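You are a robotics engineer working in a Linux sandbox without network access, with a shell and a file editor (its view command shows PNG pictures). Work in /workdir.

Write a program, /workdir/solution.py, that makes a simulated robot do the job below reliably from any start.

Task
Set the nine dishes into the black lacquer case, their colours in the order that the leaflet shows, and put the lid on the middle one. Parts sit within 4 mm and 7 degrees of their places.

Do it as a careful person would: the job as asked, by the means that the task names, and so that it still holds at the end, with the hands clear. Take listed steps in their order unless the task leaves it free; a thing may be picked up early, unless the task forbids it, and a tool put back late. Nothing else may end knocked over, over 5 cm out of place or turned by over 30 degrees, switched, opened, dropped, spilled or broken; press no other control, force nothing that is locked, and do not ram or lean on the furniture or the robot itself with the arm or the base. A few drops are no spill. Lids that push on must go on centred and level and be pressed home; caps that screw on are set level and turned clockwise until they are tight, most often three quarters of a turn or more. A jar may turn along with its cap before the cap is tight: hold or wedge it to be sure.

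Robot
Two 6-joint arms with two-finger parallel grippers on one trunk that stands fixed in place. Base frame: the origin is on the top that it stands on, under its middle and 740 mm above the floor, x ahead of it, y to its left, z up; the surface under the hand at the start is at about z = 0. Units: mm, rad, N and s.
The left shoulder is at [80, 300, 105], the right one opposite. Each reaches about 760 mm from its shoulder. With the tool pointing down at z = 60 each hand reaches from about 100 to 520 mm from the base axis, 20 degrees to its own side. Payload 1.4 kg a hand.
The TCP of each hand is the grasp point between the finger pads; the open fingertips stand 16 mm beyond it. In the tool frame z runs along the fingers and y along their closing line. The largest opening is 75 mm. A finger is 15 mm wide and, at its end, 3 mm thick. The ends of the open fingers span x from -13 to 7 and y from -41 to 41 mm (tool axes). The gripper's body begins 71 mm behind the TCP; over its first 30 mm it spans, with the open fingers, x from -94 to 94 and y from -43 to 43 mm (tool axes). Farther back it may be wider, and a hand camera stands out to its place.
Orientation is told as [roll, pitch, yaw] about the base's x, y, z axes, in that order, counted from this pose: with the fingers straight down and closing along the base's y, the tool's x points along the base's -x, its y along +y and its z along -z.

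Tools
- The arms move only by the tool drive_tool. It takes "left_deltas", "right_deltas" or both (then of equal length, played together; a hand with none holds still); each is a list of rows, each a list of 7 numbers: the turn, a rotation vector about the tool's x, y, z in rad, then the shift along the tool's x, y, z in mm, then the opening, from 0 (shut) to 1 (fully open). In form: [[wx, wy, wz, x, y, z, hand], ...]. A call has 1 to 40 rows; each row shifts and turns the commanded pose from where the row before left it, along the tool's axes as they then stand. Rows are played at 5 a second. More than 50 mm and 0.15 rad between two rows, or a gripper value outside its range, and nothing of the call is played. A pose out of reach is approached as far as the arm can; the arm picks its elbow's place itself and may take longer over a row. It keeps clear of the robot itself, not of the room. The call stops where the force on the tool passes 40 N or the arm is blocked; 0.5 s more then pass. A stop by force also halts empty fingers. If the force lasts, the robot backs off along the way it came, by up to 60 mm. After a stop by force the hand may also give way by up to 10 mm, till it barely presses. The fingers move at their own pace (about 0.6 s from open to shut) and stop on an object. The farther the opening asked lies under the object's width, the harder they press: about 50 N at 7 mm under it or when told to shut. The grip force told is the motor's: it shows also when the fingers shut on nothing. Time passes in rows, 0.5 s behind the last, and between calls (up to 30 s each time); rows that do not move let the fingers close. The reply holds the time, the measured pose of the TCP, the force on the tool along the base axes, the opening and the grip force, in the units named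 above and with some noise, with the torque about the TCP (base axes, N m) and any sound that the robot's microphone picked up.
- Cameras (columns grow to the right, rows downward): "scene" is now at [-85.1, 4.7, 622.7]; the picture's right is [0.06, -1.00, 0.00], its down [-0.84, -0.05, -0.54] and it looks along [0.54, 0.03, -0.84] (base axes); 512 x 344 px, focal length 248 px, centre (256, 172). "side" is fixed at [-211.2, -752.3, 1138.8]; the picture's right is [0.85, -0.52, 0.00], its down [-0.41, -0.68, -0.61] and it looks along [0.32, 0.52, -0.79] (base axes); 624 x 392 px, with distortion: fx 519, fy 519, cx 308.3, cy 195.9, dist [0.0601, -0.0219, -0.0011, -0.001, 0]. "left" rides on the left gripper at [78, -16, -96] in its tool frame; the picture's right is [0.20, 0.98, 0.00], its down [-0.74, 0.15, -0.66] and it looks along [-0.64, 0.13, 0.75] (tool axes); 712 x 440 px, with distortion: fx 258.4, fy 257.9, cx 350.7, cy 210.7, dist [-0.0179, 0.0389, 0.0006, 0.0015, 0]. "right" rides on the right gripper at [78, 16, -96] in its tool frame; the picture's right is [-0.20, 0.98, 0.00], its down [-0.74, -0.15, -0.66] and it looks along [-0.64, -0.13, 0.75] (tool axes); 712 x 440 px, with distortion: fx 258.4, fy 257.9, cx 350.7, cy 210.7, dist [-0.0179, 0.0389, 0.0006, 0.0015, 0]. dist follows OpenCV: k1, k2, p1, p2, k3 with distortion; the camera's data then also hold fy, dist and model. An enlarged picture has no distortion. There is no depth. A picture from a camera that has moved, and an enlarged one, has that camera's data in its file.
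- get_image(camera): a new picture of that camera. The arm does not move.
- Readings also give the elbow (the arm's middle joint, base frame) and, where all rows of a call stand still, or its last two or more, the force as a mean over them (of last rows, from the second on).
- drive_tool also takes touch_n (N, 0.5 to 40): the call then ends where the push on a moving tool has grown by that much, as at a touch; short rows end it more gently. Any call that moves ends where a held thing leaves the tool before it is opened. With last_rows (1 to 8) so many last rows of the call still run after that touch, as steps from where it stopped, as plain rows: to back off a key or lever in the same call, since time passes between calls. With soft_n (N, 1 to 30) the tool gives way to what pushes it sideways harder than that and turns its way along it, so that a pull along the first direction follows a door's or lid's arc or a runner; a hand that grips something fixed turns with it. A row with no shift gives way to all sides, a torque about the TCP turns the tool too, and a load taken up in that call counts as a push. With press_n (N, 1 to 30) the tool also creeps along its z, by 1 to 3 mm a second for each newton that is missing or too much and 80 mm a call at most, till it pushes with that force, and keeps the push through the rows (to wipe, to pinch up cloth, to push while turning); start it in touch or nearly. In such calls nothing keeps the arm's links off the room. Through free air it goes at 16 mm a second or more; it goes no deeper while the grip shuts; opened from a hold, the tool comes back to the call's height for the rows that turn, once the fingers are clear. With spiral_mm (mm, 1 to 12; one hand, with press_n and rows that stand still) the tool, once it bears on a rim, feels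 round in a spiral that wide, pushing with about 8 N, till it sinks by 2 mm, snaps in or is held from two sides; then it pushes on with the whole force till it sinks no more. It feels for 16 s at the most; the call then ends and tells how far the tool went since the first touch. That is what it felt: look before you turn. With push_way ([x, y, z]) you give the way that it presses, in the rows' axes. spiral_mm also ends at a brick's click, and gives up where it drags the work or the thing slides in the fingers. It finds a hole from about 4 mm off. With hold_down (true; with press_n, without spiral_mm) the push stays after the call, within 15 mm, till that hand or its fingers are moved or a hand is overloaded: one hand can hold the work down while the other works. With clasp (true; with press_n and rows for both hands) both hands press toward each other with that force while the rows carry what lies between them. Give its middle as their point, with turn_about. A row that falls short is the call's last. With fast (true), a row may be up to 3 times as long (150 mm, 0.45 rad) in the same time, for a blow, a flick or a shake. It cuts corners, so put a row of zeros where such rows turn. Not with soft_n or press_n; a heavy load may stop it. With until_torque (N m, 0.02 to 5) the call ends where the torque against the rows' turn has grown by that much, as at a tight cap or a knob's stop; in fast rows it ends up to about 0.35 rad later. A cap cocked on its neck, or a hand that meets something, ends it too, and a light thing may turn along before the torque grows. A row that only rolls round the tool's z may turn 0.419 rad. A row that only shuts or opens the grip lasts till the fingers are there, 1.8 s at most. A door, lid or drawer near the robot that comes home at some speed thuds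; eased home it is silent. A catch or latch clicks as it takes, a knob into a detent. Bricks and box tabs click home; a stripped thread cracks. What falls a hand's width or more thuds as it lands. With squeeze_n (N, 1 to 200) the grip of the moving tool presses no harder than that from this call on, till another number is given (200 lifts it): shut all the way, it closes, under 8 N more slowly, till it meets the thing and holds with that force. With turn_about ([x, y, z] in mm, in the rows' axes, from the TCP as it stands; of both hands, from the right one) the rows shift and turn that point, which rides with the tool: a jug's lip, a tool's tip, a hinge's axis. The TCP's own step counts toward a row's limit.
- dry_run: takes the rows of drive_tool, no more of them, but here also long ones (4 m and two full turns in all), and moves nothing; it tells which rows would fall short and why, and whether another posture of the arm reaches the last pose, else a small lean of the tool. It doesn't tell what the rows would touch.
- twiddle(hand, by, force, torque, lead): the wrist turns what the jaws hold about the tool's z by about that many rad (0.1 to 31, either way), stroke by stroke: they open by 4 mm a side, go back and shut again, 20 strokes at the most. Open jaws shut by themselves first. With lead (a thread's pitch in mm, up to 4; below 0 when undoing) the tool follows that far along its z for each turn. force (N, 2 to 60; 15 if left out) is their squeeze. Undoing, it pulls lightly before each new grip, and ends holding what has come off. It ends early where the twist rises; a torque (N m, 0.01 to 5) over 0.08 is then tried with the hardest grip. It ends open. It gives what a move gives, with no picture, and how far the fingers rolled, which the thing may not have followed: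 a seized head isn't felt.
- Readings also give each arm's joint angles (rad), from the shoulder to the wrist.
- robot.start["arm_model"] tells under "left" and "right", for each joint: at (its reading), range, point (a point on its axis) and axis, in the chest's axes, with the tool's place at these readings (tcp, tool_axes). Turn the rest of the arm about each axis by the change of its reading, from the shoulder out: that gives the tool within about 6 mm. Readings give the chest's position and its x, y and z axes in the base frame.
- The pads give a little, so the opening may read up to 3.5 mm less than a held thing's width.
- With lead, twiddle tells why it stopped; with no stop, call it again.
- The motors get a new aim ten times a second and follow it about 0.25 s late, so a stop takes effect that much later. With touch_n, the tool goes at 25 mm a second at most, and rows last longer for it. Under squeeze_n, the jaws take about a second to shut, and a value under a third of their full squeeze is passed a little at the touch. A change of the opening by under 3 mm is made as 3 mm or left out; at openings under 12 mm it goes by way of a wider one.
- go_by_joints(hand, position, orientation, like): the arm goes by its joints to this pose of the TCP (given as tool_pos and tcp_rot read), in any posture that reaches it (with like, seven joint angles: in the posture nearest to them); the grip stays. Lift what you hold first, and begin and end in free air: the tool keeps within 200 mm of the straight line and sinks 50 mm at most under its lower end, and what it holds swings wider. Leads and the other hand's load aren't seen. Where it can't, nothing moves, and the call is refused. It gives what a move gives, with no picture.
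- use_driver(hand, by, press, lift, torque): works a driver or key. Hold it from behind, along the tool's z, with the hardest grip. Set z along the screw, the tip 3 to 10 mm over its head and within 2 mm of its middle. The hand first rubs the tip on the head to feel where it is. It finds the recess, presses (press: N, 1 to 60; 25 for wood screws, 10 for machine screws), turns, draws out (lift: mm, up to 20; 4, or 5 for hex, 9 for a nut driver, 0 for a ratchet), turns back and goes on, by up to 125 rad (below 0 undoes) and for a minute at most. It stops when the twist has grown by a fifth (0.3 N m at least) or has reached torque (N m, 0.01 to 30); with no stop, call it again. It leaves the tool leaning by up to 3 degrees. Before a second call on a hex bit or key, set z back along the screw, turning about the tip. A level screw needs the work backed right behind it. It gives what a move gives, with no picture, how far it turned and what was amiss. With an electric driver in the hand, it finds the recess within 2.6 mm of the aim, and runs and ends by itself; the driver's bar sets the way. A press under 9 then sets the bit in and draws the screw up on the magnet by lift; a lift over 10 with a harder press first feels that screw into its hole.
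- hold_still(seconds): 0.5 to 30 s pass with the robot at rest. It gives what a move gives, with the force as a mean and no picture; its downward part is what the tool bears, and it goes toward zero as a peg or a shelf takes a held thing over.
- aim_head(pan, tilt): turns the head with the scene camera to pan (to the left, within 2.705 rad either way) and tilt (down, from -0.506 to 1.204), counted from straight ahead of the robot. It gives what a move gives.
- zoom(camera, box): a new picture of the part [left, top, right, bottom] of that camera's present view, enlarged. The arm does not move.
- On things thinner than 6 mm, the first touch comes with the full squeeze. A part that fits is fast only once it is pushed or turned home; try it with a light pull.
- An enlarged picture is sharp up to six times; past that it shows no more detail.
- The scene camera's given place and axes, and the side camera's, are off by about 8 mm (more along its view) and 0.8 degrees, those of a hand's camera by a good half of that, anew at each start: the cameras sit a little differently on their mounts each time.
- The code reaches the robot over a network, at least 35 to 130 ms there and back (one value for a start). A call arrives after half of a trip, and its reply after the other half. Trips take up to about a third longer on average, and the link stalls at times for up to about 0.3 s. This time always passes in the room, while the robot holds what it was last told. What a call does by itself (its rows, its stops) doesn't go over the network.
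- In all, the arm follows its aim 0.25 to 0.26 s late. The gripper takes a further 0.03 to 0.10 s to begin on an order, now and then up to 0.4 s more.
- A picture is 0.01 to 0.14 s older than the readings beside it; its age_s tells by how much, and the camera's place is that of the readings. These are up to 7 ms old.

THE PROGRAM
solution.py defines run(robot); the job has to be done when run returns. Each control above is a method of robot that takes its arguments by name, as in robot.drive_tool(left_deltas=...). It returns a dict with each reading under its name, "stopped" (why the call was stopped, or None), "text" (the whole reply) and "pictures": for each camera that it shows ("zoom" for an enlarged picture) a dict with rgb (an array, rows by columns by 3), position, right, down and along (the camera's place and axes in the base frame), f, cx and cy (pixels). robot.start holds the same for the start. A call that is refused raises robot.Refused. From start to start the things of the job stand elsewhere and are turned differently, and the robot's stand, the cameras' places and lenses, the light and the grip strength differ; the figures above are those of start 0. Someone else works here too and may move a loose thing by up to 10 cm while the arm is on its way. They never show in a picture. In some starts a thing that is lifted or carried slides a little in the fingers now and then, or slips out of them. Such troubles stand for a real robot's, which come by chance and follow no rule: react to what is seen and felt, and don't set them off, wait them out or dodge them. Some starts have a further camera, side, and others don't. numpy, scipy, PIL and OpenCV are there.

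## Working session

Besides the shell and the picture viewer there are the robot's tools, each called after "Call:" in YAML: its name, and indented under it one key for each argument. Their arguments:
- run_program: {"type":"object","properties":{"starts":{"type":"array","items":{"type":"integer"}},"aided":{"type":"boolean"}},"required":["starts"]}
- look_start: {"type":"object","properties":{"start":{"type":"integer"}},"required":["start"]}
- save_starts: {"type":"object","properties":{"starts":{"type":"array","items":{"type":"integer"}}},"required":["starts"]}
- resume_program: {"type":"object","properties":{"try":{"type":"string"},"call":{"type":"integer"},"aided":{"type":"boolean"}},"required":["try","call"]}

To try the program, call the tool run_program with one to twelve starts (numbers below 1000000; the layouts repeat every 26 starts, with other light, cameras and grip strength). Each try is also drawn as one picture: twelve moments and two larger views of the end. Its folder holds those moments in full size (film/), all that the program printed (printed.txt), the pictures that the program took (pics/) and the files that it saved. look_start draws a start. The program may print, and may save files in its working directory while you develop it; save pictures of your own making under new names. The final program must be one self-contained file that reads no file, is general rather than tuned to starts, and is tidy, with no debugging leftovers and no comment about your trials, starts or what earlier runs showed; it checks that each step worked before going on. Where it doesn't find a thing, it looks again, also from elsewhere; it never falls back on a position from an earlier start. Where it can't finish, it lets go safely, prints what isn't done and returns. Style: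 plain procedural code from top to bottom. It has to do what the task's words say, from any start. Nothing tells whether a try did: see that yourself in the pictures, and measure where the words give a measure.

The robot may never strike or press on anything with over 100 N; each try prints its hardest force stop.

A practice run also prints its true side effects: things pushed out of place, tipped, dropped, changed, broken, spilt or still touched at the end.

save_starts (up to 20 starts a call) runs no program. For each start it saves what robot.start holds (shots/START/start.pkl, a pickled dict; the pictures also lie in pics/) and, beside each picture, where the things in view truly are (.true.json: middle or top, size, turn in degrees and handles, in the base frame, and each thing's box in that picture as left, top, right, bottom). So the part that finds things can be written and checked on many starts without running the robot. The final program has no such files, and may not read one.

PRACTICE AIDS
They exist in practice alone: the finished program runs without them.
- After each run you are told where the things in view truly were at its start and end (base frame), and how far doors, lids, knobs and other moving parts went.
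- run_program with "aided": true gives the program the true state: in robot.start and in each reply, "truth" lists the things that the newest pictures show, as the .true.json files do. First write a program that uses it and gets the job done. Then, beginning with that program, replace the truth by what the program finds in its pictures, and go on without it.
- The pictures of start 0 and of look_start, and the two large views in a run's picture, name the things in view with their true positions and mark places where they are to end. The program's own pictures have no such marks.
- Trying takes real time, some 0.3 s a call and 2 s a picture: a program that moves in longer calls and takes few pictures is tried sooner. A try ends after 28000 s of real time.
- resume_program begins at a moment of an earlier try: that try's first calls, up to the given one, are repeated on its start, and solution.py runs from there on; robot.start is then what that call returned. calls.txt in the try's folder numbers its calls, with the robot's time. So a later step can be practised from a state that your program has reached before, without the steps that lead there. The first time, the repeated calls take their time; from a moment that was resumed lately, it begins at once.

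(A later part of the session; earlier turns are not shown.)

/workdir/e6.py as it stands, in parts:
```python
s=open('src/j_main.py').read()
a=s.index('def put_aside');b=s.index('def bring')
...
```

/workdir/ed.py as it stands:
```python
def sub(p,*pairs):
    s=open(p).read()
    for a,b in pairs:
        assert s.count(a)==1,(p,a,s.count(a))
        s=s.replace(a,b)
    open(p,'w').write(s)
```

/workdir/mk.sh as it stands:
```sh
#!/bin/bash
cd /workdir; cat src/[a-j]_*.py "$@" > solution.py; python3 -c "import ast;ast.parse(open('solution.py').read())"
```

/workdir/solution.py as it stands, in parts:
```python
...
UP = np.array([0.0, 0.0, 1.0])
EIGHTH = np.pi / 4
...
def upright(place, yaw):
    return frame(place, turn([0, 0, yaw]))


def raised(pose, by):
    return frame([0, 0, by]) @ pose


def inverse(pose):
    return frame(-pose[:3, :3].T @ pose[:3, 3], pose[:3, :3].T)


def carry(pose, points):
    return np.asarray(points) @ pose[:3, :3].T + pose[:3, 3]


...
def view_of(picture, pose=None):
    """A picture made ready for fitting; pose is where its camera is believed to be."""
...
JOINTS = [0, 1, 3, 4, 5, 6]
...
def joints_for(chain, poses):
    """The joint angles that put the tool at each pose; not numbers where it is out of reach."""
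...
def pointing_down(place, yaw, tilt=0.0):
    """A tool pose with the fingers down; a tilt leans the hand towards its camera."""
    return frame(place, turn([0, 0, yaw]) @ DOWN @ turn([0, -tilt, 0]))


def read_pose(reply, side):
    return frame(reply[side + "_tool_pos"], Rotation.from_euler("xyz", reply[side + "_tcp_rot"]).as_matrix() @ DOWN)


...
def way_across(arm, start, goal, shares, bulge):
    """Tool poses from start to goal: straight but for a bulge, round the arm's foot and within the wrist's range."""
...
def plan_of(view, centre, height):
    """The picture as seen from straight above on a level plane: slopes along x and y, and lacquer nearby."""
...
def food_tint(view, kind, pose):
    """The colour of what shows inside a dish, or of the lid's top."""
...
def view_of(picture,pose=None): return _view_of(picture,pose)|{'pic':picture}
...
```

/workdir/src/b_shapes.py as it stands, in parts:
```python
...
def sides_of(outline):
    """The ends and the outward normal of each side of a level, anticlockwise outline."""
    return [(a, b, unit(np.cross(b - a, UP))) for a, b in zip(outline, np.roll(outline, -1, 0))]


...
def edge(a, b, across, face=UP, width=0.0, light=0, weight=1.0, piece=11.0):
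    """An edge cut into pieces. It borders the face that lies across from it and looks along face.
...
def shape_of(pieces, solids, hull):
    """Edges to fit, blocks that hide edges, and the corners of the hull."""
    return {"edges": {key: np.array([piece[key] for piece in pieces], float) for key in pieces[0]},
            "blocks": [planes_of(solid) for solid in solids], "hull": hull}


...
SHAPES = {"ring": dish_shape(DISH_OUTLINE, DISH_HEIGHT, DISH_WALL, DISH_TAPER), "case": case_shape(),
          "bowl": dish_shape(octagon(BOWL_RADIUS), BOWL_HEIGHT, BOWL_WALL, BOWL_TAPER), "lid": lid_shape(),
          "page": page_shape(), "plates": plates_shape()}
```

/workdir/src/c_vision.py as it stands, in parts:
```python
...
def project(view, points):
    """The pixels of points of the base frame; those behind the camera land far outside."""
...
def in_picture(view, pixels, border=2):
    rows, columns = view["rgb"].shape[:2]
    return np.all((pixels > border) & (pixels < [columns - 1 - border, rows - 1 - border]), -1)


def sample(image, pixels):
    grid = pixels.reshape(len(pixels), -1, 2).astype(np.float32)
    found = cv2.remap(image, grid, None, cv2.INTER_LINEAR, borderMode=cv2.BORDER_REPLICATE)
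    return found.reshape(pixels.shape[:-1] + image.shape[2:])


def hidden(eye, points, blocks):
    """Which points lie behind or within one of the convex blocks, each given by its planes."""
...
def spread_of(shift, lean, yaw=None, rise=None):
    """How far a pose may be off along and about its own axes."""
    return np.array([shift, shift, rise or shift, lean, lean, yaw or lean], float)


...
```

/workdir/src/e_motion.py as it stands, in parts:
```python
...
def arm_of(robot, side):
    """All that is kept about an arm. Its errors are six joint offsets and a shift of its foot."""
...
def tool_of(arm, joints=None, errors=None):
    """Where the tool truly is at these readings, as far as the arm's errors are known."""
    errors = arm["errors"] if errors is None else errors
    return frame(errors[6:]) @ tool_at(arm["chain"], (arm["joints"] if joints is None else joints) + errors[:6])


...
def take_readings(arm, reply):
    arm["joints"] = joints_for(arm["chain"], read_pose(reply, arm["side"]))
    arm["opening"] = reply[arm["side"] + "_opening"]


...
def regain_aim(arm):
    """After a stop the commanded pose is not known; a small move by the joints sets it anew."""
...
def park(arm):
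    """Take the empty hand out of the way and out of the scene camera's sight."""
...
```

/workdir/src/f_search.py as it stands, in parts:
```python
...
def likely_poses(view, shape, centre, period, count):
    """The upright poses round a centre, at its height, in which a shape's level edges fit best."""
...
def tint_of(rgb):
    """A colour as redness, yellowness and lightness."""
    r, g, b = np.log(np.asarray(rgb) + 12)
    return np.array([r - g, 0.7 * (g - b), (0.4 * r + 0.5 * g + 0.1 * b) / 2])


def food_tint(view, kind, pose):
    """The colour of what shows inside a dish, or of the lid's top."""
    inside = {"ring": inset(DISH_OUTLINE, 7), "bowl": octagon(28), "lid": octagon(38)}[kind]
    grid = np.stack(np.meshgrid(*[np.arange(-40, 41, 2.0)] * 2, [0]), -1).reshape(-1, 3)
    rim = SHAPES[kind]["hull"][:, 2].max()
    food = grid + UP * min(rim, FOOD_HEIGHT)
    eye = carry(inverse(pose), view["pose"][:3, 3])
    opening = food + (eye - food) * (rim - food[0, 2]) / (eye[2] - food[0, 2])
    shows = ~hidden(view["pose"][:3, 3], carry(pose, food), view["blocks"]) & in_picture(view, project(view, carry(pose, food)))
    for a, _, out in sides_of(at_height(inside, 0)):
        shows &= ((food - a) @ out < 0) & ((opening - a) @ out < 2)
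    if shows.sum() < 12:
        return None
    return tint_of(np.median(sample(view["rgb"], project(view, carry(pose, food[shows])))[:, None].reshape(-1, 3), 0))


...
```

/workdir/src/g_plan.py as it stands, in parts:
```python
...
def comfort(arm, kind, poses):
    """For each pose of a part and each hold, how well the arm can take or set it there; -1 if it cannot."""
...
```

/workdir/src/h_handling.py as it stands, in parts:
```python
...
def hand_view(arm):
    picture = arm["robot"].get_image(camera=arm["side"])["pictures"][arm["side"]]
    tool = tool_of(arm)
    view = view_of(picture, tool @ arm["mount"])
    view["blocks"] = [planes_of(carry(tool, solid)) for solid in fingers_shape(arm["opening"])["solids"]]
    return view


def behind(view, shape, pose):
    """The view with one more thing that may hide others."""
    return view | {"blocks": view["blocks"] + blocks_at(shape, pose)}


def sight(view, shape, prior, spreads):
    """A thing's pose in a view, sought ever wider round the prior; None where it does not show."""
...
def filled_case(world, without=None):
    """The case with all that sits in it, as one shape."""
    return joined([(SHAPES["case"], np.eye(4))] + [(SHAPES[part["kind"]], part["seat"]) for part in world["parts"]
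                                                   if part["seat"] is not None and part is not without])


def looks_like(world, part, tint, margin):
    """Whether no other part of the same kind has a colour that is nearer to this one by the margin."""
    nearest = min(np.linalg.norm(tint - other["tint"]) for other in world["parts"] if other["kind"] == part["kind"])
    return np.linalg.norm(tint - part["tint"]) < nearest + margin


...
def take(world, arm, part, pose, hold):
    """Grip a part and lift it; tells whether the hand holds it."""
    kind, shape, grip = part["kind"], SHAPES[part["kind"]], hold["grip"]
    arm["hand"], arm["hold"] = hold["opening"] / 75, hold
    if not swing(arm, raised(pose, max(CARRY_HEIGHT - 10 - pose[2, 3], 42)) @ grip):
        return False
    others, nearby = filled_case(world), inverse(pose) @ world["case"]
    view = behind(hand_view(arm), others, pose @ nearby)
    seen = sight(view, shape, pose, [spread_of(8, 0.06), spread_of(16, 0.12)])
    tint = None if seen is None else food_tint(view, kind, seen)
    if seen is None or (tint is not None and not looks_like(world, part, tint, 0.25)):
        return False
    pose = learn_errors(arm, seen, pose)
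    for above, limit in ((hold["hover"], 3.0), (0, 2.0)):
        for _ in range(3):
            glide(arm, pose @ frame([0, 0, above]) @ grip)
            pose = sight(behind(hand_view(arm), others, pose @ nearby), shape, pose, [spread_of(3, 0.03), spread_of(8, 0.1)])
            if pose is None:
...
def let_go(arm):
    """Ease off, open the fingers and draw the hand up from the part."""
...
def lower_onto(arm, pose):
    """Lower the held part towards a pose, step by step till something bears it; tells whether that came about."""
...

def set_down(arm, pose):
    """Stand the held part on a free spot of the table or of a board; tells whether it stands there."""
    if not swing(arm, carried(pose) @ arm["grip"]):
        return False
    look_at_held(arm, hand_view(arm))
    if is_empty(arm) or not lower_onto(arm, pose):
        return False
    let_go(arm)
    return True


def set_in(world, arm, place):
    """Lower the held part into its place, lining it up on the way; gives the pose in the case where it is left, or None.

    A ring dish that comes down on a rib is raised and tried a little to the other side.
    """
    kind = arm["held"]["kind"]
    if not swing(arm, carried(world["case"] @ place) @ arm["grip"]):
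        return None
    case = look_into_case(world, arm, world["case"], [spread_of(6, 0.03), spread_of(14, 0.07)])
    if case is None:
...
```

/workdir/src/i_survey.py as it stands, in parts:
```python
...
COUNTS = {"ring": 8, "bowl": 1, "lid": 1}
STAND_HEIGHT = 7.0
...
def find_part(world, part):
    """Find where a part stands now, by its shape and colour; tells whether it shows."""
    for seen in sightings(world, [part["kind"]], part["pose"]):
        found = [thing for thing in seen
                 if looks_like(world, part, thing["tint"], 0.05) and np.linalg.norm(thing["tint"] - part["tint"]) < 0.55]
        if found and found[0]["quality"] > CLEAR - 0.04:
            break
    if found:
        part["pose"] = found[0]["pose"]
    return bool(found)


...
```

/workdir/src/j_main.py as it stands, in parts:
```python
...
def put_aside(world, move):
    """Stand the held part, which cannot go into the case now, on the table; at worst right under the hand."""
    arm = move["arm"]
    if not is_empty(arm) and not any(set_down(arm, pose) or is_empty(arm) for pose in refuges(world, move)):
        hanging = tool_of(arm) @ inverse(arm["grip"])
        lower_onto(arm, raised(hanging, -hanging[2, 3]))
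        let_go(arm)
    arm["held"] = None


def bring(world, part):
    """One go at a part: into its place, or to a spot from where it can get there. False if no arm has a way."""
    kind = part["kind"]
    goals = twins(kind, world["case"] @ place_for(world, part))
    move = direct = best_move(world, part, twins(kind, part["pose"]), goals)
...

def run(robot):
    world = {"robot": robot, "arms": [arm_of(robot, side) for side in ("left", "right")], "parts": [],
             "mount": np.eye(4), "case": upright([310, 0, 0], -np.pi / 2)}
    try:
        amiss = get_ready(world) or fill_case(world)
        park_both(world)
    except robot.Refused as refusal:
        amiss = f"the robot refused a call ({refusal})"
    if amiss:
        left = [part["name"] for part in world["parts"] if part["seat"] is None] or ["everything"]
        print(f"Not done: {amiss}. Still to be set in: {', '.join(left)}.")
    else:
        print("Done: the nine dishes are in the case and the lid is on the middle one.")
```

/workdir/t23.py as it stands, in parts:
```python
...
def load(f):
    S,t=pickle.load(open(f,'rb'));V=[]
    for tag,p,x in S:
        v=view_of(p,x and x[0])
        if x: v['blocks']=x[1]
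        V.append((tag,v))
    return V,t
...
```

```bash
cd /workdir && for r in runs/018* runs/019*; do echo $r; grep -E "left wheat|left inlaid|END wheat|END inlaid" $r/log.txt | cut -c1-140; done; grep -B12 "left wheat" runs/019_start147/log.txt | cut -c1-140
```

```text
runs/018_start124
893 L946  left wheat wrap dish [1.0, 1.2, -0.1, -0.1, -0.2, 0.0] T [-1.1, -0.8, 0.0] tilt 0 yaw 0
954 L975  left inlaid lid [0.2, -0.1, -1.1, -0.2, 0.2, 0.2] T [-1.3, -1.8, 0.0] tilt 0 yaw 0
969 L978 END wheat wrap dish T [-1.1, -0.8, 0.0] tilt 0 yaw 0
969 L978 END inlaid lid T [-1.3, -1.8, 0.0] tilt 0 yaw 0
runs/018_start131
890 L781  left wheat wrap dish [0.5, -1.3, -0.2, -0.4, 0.3, 0.3] T [-0.1, 2.0, 0.0] tilt 0 yaw 1
949 L809  left inlaid lid [1.0, -0.8, 0.1, 0.6, 1.0, -0.1] T [-0.2, 3.0, 0.0] tilt 0 yaw 0
963 L812 END wheat wrap dish T [-0.1, 2.0, 0.0] tilt 0 yaw 1
963 L812 END inlaid lid T [-0.2, 3.0, 0.0] tilt 0 yaw 0
runs/018_start137
860 L682  left wheat wrap dish FAILED T [-203.0, 50.0, 63.0] tilt 1 yaw 12
919 L728  left wheat wrap dish [0.1, -0.6, -0.1, 0.5, 0.1, -0.3] T [1.0, 0.0, 0.0] tilt 0 yaw 0
977 L757  left inlaid lid [0.2, 0.8, -1.2, -0.0, -0.2, 0.1] T [0.0, -1.0, 0.0] tilt 0 yaw 0
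997 L760 END wheat wrap dish T [0.0, 0.0, 0.0] tilt 0 yaw 0
997 L760 END inlaid lid T [0.0, -1.0, 0.0] tilt 0 yaw 0
runs/018_start146
734 L809 END wheat wrap dish T [-186.3, 21.6, 2.0] tilt 0 yaw 17
734 L809 END inlaid lid T [249.4, 76.5, -39.0] tilt 0 yaw 17
runs/018_start148
838 L695  left wheat wrap dish [0.5, 0.3, -0.5, -0.2, -0.3, -0.4] T [-0.1, 1.0, 0.0] tilt 0 yaw 0
894 L725  left inlaid lid [0.1, -0.7, -0.1, 0.4, 0.9, 0.1] T [0.9, 1.1, 0.0] tilt 0 yaw 0
919 L728 END wheat wrap dish T [-0.1, 1.0, 0.0] tilt 0 yaw 0
919 L728 END inlaid lid T [0.9, 1.1, 0.0] tilt 0 yaw 0
runs/018_start151
939 L726  left wheat wrap dish [-0.5, 1.3, -0.0, 0.3, 0.2, -0.5] T [-2.0, 0.2, 0.0] tilt 0 yaw 0
996 L761  left inlaid lid [0.7, -0.2, -0.7, 0.1, -0.0, -0.5] T [-2.0, 0.2, 0.0] tilt 0 yaw -1
1023 L764 END wheat wrap dish T [-2.0, 0.2, 0.0] tilt 0 yaw 0
1023 L764 END inlaid lid T [-2.0, 0.2, 0.0] tilt 0 yaw -1
runs/019_start132
884 L731  left wheat wrap dish [0.0, 0.0, -0.8, -0.5, 0.4, -0.1] T [-1.0, -0.1, 0.0] tilt 0 yaw 1
938 L754  left inlaid lid [0.3, 0.9, -0.8, -0.1, 0.1, 0.3] T [0.1, -1.0, 0.0] tilt 0 yaw 1
961 L757 END wheat wrap dish T [-1.0, -0.1, 0.0] tilt 0 yaw 0
961 L757 END inlaid lid T [0.1, -1.0, 0.0] tilt 0 yaw 1
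runs/019_start135
806 L616  left wheat wrap dish [-0.5, -0.2, 0.5, 0.3, 0.1, -0.1] T [0.0, 0.0, 0.0] tilt 0 yaw 0
863 L643  left inlaid lid [-0.3, -0.6, -0.7, 0.0, -0.2, -0.4] T [1.0, -1.0, 0.0] tilt 0 yaw 0
883 L646 END wheat wrap dish T [0.0, 0.0, 0.0] tilt 0 yaw 0
883 L646 END inlaid lid T [1.0, -1.0, 0.0] tilt 0 yaw 0
runs/019_start143
800 L626  left wheat wrap dish [0.8, 1.6, -0.5, 0.2, -0.1, -0.4] T [-1.2, 0.8, 0.0] tilt 0 yaw 1
855 L652  left inlaid lid [0.8, -0.3, -1.2, -0.0, 0.2, -0.3] T [-1.0, -0.2, 0.0] tilt 0 yaw 0
875 L655 END wheat wrap dish T [-1.2, 0.8, 0.0] tilt 0 yaw 1
875 L655 END inlaid lid T [-1.0, -0.2, 0.0] tilt 0 yaw 0
runs/019_start144
996 L827  left wheat wrap dish [-1.3, 0.0, -0.0, 0.1, -0.1, -0.7] T [-2.0, -1.0, 0.0] tilt 0 yaw -3
1053 L855  left inlaid lid [0.8, -0.3, -1.2, -0.2, -0.1, -0.1] T [-1.0, -1.0, 0.0] tilt 0 yaw -2
1074 L858 END wheat wrap dish T [-2.0, -1.0, 0.0] tilt 0 yaw -2
1074 L858 END inlaid lid T [-1.0, -1.0, 0.0] tilt 0 yaw -2
runs/019_start146
714 L592  left wheat wrap dish [-0.3, 0.0, -0.4, 0.1, 0.3, -0.6] T [0.1, 1.0, 0.0] tilt 0 yaw 1
768 L618  left inlaid lid [-0.9, -0.5, 0.5, 0.8, 1.1, -0.5] T [1.0, -0.1, 0.0] tilt 0 yaw -0
794 L621 END wheat wrap dish T [0.1, 1.0, 0.0] tilt 0 yaw 1
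794 L621 END inlaid lid T [1.0, -0.1, 0.0] tilt 0 yaw -0
runs/019_start147
823 L658  left wheat wrap dish [1.9, -0.0, -0.3, 0.3, -0.5, -0.3] T [-3.1, -0.7, 0.0] tilt 0 yaw -0
879 L686  left inlaid lid [-0.2, -0.9, -0.3, 0.6, -0.3, -0.1] T [-2.0, 0.2, 0.0] tilt 0 yaw -1
904 L689 END wheat wrap dish T [-3.1, -0.7, 0.0] tilt 0 yaw -0
904 L689 END inlaid lid T [-2.0, 0.2, 0.0] tilt 0 yaw -1
runs/019_start152
830 L640  left wheat wrap dish [0.1, -0.2, -0.2, -0.2, -0.4, -0.5] T [0.0, 1.0, 0.0] tilt 0 yaw -1
893 L678  left inlaid lid [-0.6, 0.1, -0.2, 0.3, 0.2, -0.1] T [1.0, -0.0, 0.0] tilt 0 yaw -1
916 L681 END wheat wrap dish T [0.0, 1.0, 0.0] tilt 0 yaw -1
916 L681 END inlaid lid T [1.0, -0.0, 0.0] tilt 0 yaw -1
runs/019_start153
722 L601  left wheat wrap dish [1.1, -0.2, -1.2, -0.2, 0.2, 0.0] T [-2.0, 0.1, 0.0] tilt 0 yaw 0
780 L633  left inlaid lid [0.3, 0.6, -1.1, -0.1, -0.4, -0.1] T [-1.1, -0.9, 0.0] tilt 0 yaw 0
799 L636 END wheat wrap dish T [-2.0, 0.1, 0.0] tilt 0 yaw 0
799 L636 END inlaid lid T [-1.1, -0.9, 0.0] tilt 0 yaw 0
801 L623    at [1.8, 2.7, 44.5, 0.3, -0.1, -0.7] 3.8 q 0.85 0.89 T [-2.3, -2.8, 45.0] tilt 1 yaw -1
802 L626    at [-1.5, 0.6, 45.0, -0.1, 0.4, -0.2] 1.8 q 0.87 0.9 T [1.0, -0.1, 46.0] tilt 0 yaw -0
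804 L629    at [-0.6, 1.2, 20.7, 0.4, 0.3, -0.3] 1.5 q 0.85 0.84 T [-1.1, -0.9, 21.0] tilt 1 yaw -0
806 L632    at [0.5, 1.3, 6.0, 0.5, 0.4, 0.2] 1.6 q 0.84 0.8 T [-2.1, -0.8, 7.0] tilt 1 yaw -0
808 L635    at [0.8, 1.1, 5.8, 0.4, 0.0, 0.1] 1.4 q 0.84 0.81 T [-2.1, -0.8, 6.0] tilt 1 yaw -0
809 L638    at [2.1, 0.4, 0.1, -0.2, -1.0, -0.1] 2.2 q 0.84 0.77 T [-2.0, 0.2, 1.0] tilt 1 yaw -0
811 L641    at [-1.9, -0.3, 7.2, 0.3, 0.8, -0.4] 2.2 q 0.84 0.84 T [0.0, 0.0, 8.0] tilt 0 yaw -0
812 L644    at [1.6, -0.7, 6.2, 0.1, -0.4, 0.5] 2.1 q 0.84 0.8 T [-3.0, 0.3, 7.0] tilt 1 yaw -0
813 L647    at [-0.5, 0.7, 5.1, -0.1, -0.1, 0.1] 0.9 q 0.84 0.8 T [-0.1, -1.0, 6.0] tilt 1 yaw -0
815 L650    at [-0.7, 2.1, 0.1, 0.1, 0.4, -0.4] 2.5 q 0.85 0.78 T [-1.2, -1.9, 1.0] tilt 1 yaw -1
817 L653    at [0.8, -0.5, 4.6, 0.1, -0.3, -0.0] 0.9 q 0.85 0.81 T [-2.0, 0.2, 6.0] tilt 1 yaw -0
818 L656    at [1.4, -0.0, -0.5, -0.2, -0.4, 0.3] 1.6 q 0.84 0.76 T [-2.0, 0.2, 1.0] tilt 1 yaw -0
823 L658  left wheat wrap dish [1.9, -0.0, -0.3, 0.3, -0.5, -0.3] T [-3.1, -0.7, 0.0] tilt 0 yaw -0
```

```bash
cd /workdir && ./mk.sh && awk 'length>120 {print FILENAME":"FNR": "length": "$0}' src/*.py; python3 -m pyflakes solution.py 2>&1 | head; python3 - <<'E'
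import ast,re
s=open('/workdir/solution.py').read();t=ast.parse(s)
names=[n.name for n in t.body if isinstance(n,ast.FunctionDef)]
for n in t.body:
    if isinstance(n,ast.Assign):
        for x in ast.walk(n.targets[0]):
            if isinstance(x,ast.Name): names.append(x.id)
print([n for n in names if len(re.findall(r'\b'+n+r'\b',s))<2])
E
cat ed.py
```

```text
src/b_shapes.py:108: 127:     return shape_of([piece for a, b, out in sides_of(outline) for piece in edge(a, b, -out, light=1, piece=30.0)], [], outline)
src/c_vision.py:176: 125:         misses.append(away[pieces, best] + 0.25 * np.clip((before - after) / (2 * (before + after) - 4 * top - 1e-6), -1, 1))
src/e_motion.py:140: 122:     """Raise the hand to where it passes over the dishes; tells whether it is there. A stretched arm has to draw it in."""
src/e_motion.py:161: 122:         chord = radii.prod() * np.sin(sweep) / (radii[0] * np.sin(sweep * share) + radii[1] * np.sin(sweep * (1 - share)))
src/f_search.py:13: 126:     smooth = cv2.GaussianBlur(tone, (0, 0), 0.7) * np.where(in_picture(view, pixels), 1, np.nan).astype(np.float32)[..., None]
src/f_search.py:70: 128:     shows = ~hidden(view["pose"][:3, 3], carry(pose, food), view["blocks"]) & in_picture(view, project(view, carry(pose, food)))
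src/f_search.py:108: 127:     figures = [(x - 200, y + 4, np.sqrt(area / 3.31)) for (x, y), area in zip(middles[1:], stats[1:, 4]) if 2000 < area < 8000]
src/g_plan.py:91: 125:         worth = np.max([np.minimum(comfort(arm, kind, poses), later).max(1) for arm, later in zip(world["arms"], onward)], 0)
src/h_handling.py:109: 125:             pose = sight(behind(hand_view(arm), others, pose @ nearby), shape, pose, [spread_of(3, 0.03), spread_of(8, 0.1)])
src/h_handling.py:157: 121:     """Lower the held part into its place, lining it up on the way; gives the pose in the case where it is left, or None.
src/h_handling.py:192: 125:     case = sight(behind(view, SHAPES[kind], case @ now), filled_case(world), case, [spread_of(2, 0.015), spread_of(5, 0.03)])
src/h_handling.py:195: 123:     pose = sight(behind(view, filled_case(world), case), SHAPES[kind], case @ now, [spread_of(2, 0.03), spread_of(5, 0.1)])
src/i_survey.py:104: 123:     taken = [world["case"] @ part["seat"] for part in world["parts"] if part["seat"] is not None and part["kind"] in kinds]
src/i_survey.py:107: 123:             guesses = likely_poses(view, SHAPES[kind], centre + STAND_HEIGHT * UP, 2 * np.pi if kind == "ring" else EIGHTH,
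src/i_survey.py:112: 125:             if all(np.linalg.norm((thing["pose"] - pose)[:2, 3]) > 42 for pose in taken + [other["pose"] for other in kept]):
src/i_survey.py:131: 121:                  if looks_like(world, part, thing["tint"], 0.05) and np.linalg.norm(thing["tint"] - part["tint"]) < 0.55]
python3.13: No module named pyflakes
[]
def sub(p,*pairs):
    s=open(p).read()
    for a,b in pairs:
        assert s.count(a)==1,(p,a,s.count(a))
        s=s.replace(a,b)
    open(p,'w').write(s)
```

```bash
cd /workdir && rm -rf src_old4 && cp -r src src_old4 && python3 - <<'E'
from ed import sub
sub('src/b_shapes.py',('''    return shape_of([piece for a, b, out in sides_of(outline) for piece in edge(a, b, -out, light=1, piece=30.0)], [], outline)
''','''    pieces = [piece for a, b, out in sides_of(outline) for piece in edge(a, b, -out, light=1, piece=30.0)]
    return shape_of(pieces, [], outline)
'''))
sub('src/c_vision.py',('''        misses.append(away[pieces, best] + 0.25 * np.clip((before - after) / (2 * (before + after) - 4 * top - 1e-6), -1, 1))
''','''        between = np.clip((before - after) / (2 * (before + after) - 4 * top - 1e-6), -1, 1)
        misses.append(away[pieces, best] + 0.25 * between)
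'''))
sub('src/e_motion.py',('''    """Raise the hand to where it passes over the dishes; tells whether it is there. A stretched arm has to draw it in."""
''','''    """Raise the hand over the dishes, drawing it in if the arm is stretched; tells whether it is up there."""
'''),('''        chord = radii.prod() * np.sin(sweep) / (radii[0] * np.sin(sweep * share) + radii[1] * np.sin(sweep * (1 - share)))
''','''        chord = radii.prod() * np.sin(sweep) / (radii @ np.sin([sweep * share, sweep * (1 - share)]))
'''),('''    arm["joints"] = joints_for(arm["chain"], read_pose(reply, arm["side"]))
''','''    joints = joints_for(arm["chain"], read_pose(reply, arm["side"]))
    arm["joints"] = np.where(np.isnan(joints), np.array(reply[arm["side"] + "_joint angles"])[JOINTS], joints)
'''))
sub('src/f_search.py',('''    smooth = cv2.GaussianBlur(tone, (0, 0), 0.7) * np.where(in_picture(view, pixels), 1, np.nan).astype(np.float32)[..., None]
''','''    smooth = cv2.GaussianBlur(tone, (0, 0), 0.7)
    smooth[~in_picture(view, pixels)] = np.nan
'''),('''    shows = ~hidden(view["pose"][:3, 3], carry(pose, food), view["blocks"]) & in_picture(view, project(view, carry(pose, food)))
''','''    pixels = project(view, carry(pose, food))
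    shows = ~hidden(view["pose"][:3, 3], carry(pose, food), view["blocks"]) & in_picture(view, pixels)
'''),('''    return tint_of(np.median(sample(view["rgb"], project(view, carry(pose, food[shows])))[:, None].reshape(-1, 3), 0))
''','''    return tint_of(np.median(sample(view["rgb"], pixels[shows]), 0))
'''),('''    figures = [(x - 200, y + 4, np.sqrt(area / 3.31)) for (x, y), area in zip(middles[1:], stats[1:, 4]) if 2000 < area < 8000]
''','''    figures = [(x - 200, y + 4, np.sqrt(area / 3.31))
               for (x, y), area in zip(middles[1:], stats[1:, 4]) if 2000 < area < 8000]
'''))
sub('src/g_plan.py',('''        worth = np.max([np.minimum(comfort(arm, kind, poses), later).max(1) for arm, later in zip(world["arms"], onward)], 0)
''','''        worth = np.max([np.minimum(comfort(arm, kind, poses), later).max(1)
                        for arm, later in zip(world["arms"], onward)], 0)
'''))
sub('src/h_handling.py',('''            pose = sight(behind(hand_view(arm), others, pose @ nearby), shape, pose, [spread_of(3, 0.03), spread_of(8, 0.1)])
''','''            view = behind(hand_view(arm), others, pose @ nearby)
            pose = sight(view, shape, pose, [spread_of(3, 0.03), spread_of(8, 0.1)])
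'''),('''    """Lower the held part into its place, lining it up on the way; gives the pose in the case where it is left, or None.

''','''    """Lower the held part into its place, lining it up on the way; gives its pose in the case, or None.

'''),('''    let_go(arm)
    view = hand_view(arm)
    case = sight(behind(view, SHAPES[kind], case @ now), filled_case(world), case, [spread_of(2, 0.015), spread_of(5, 0.03)])
    if case is None:
        return now
    pose = sight(behind(view, filled_case(world), case), SHAPES[kind], case @ now, [spread_of(2, 0.03), spread_of(5, 0.1)])
    return now if pose is None else inverse(case) @ pose
''','''    let_go(arm)
    return as_left(world, arm, kind, case, now)
'''),('''def set_in(world, arm, place):
''','''def as_left(world, arm, kind, case, expected):
    """The pose in the case of a part that the fingers have just let go; the expected one where it does not show."""
    view, shape, others = hand_view(arm), SHAPES[kind], filled_case(world)
    case = sight(behind(view, shape, case @ expected), others, case, [spread_of(2, 0.015), spread_of(5, 0.03)])
    if case is None:
        return expected
    pose = sight(behind(view, others, case), shape, case @ expected, [spread_of(2, 0.03), spread_of(5, 0.1)])
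    return expected if pose is None else inverse(case) @ pose


def set_in(world, arm, place):
'''),('''def set_down(arm, pose):
''','''def set_below(arm):
    """Lower the held part straight down till something bears it, and let go."""
    hanging = tool_of(arm) @ inverse(arm["grip"])
    lower_onto(arm, raised(hanging, -hanging[2, 3]))
    let_go(arm)


def set_down(arm, pose):
'''))
sub('src/i_survey.py',('''    taken = [world["case"] @ part["seat"] for part in world["parts"] if part["seat"] is not None and part["kind"] in kinds]
''','''    taken = [world["case"] @ part["seat"] for part in world["parts"]
             if part["seat"] is not None and part["kind"] in kinds]
'''),('''            guesses = likely_poses(view, SHAPES[kind], centre + STAND_HEIGHT * UP, 2 * np.pi if kind == "ring" else EIGHTH,
                                   2 * COUNTS[kind] + 1)
''','''            period = 2 * np.pi if kind == "ring" else EIGHTH
            guesses = likely_poses(view, SHAPES[kind], centre + STAND_HEIGHT * UP, period, 2 * COUNTS[kind] + 1)
'''),('''            if all(np.linalg.norm((thing["pose"] - pose)[:2, 3]) > 42 for pose in taken + [other["pose"] for other in kept]):
''','''            others = taken + [other["pose"] for other in kept]
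            if all(np.linalg.norm((thing["pose"] - pose)[:2, 3]) > 42 for pose in others):
'''),('''        found = [thing for thing in seen
                 if looks_like(world, part, thing["tint"], 0.05) and np.linalg.norm(thing["tint"] - part["tint"]) < 0.55]
''','''        found = [thing for thing in seen if looks_like(world, part, thing["tint"], 0.05)
                 and np.linalg.norm(thing["tint"] - part["tint"]) < 0.55]
'''))
sub('src/j_main.py',('''        hanging = tool_of(arm) @ inverse(arm["grip"])
        lower_onto(arm, raised(hanging, -hanging[2, 3]))
        let_go(arm)
''','''        set_below(arm)
'''),('''def run(robot):
''','''def withdraw(arm):
    """After a refused call: put down what the hand holds and take it away, as far as the robot allows."""
    try:
        regain_aim(arm)
        if arm["held"]:
            set_below(arm)
        park(arm)
    except arm["robot"].Refused as refusal:
        print(f"The {arm['side']} hand could not be taken away ({refusal}).")


def run(robot):
'''),('''        amiss = f"the robot refused a call ({refusal})"
''','''        amiss = f"the robot refused a call ({refusal})"
        for arm in world["arms"]:
            withdraw(arm)
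'''))
import glob
for p in glob.glob('src/*.py'):
    s=open(p).read().rstrip('\n')+'\n'+('' if 'j_main' in p else '\n\n')
    open(p,'w').write(s)
E
./mk.sh && awk 'length>120 {print FNR": "length}' solution.py; grep -n -B3 "^# -----" solution.py | head -60; python3 - <<'E'
import pickle,glob
s=pickle.load(open(sorted(glob.glob('/workdir/shots/*/start.pkl'))[0],'rb'))
print([k for k in s]); 
import sys; sys.path.insert(0,'/workdir')
import solution as S, numpy as np
class R: start=s
for side in ('left','right'):
    a=S.arm_of(R,side); print(a['joints'].round(3), np.array(s[side+'_joint angles'])[S.JOINTS])
E
```

```text
14-EIGHTH = np.pi / 4
15-
16-
17:# ---------------------------------------------------------------- poses
--
76-    return vector / (np.linalg.norm(vector, axis=-1, keepdims=True) + 1e-12)
77-
78-
79:# ---------------------------------------------------------------- the shapes of the things
--
234-          "page": page_shape(), "plates": plates_shape()}
235-
236-
237:# ---------------------------------------------------------------- fitting shapes to pictures
--
444-    return pose, quality, np.linalg.inv(normal)
445-
446-
447:# ---------------------------------------------------------------- the arms' geometry
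--
534-    return frame(reply[side + "_tool_pos"], Rotation.from_euler("xyz", reply[side + "_tcp_rot"]).as_matrix() @ DOWN)
535-
536-
537:# ---------------------------------------------------------------- moving the arms
--
761-        regain_aim(arm)
762-
763-
764:# ---------------------------------------------------------------- finding things anywhere in a picture
--
883-    return np.array([tint_of(colour) for colour in np.percentile(colours, 75, axis=1)])
884-
885-
886:# ---------------------------------------------------------------- choosing an arm and a grip
--
982-    return None
983-
984-
985:# ---------------------------------------------------------------- looking with a hand's camera
--
1061-    return case
1062-
1063-
1064:# ---------------------------------------------------------------- taking and placing
--
1193-    return as_left(world, arm, kind, case, now)
1194-
1195-
1196:# ---------------------------------------------------------------- surveying the table
--
1389-    return spots[keep][np.argsort(cost[keep])]
1390-
1391-
1392:# ---------------------------------------------------------------- the job
['stopped', 'text', 'clock', 'left_tool_pos', 'left_tcp_rot', 'left_contact_force', 'left_wrist_torque', 'left_opening', 'left_grasp_force', 'left_joint angles', 'left_elbow', 'right_tool_pos', 'right_tcp_rot', 'right_contact_force', 'right_wrist_torque', 'right_opening', 'right_grasp_force', 'right_joint angles', 'right_elbow', 'chest position', 'chest axes', 'head pan, tilt', 'pictures', 'arm_model']
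[0.009 0.436 1.328 1.379 1.56  0.011] [0.01  0.436 1.326 1.381 1.56  0.012]
[0.009 0.454 1.284 1.424 1.562 0.018] [0.009 0.456 1.281 1.426 1.562 0.017]
```

```bash
cd /workdir && cat src_old4/[a-j]_*.py > /tmp/old_sol.py && python3 - <<'E'
import pickle,glob,sys,numpy as np
sys.path[:0]=['/workdir','/tmp']
import solution as S, old_sol as O
s=pickle.load(open(sorted(glob.glob('/workdir/shots/*/start.pkl'))[0],'rb'))
v=S.view_of(s['pictures']['scene'])
a=S.plan_of(v,np.array([300,0,0.]),40);b=O.plan_of(v,np.array([300,0,0.]),40)
print([np.abs(x-y).max() for x,y in zip(a,b)])
p=S.upright([300,200,7],.3)
print(S.food_tint(v,'ring',p),O.food_tint(v,'ring',p))
class R: start=s
arm=S.arm_of(R,'left');A=S.pointing_down([300,400,100],.3);B=S.pointing_down([350,0,100],-.3)
print(np.abs(S.way_across(arm,A,B,np.linspace(0,1,9),0)-O.way_across(arm,A,B,np.linspace(0,1,9),0)).max())
E
rm -rf __pycache__
```

```text
[np.float32(0.0), np.float32(0.0), np.float64(0.0)]
[0.00771666 0.42931357 2.3115096 ] [0.00771666 0.42931357 2.3115096 ]
0.0
```

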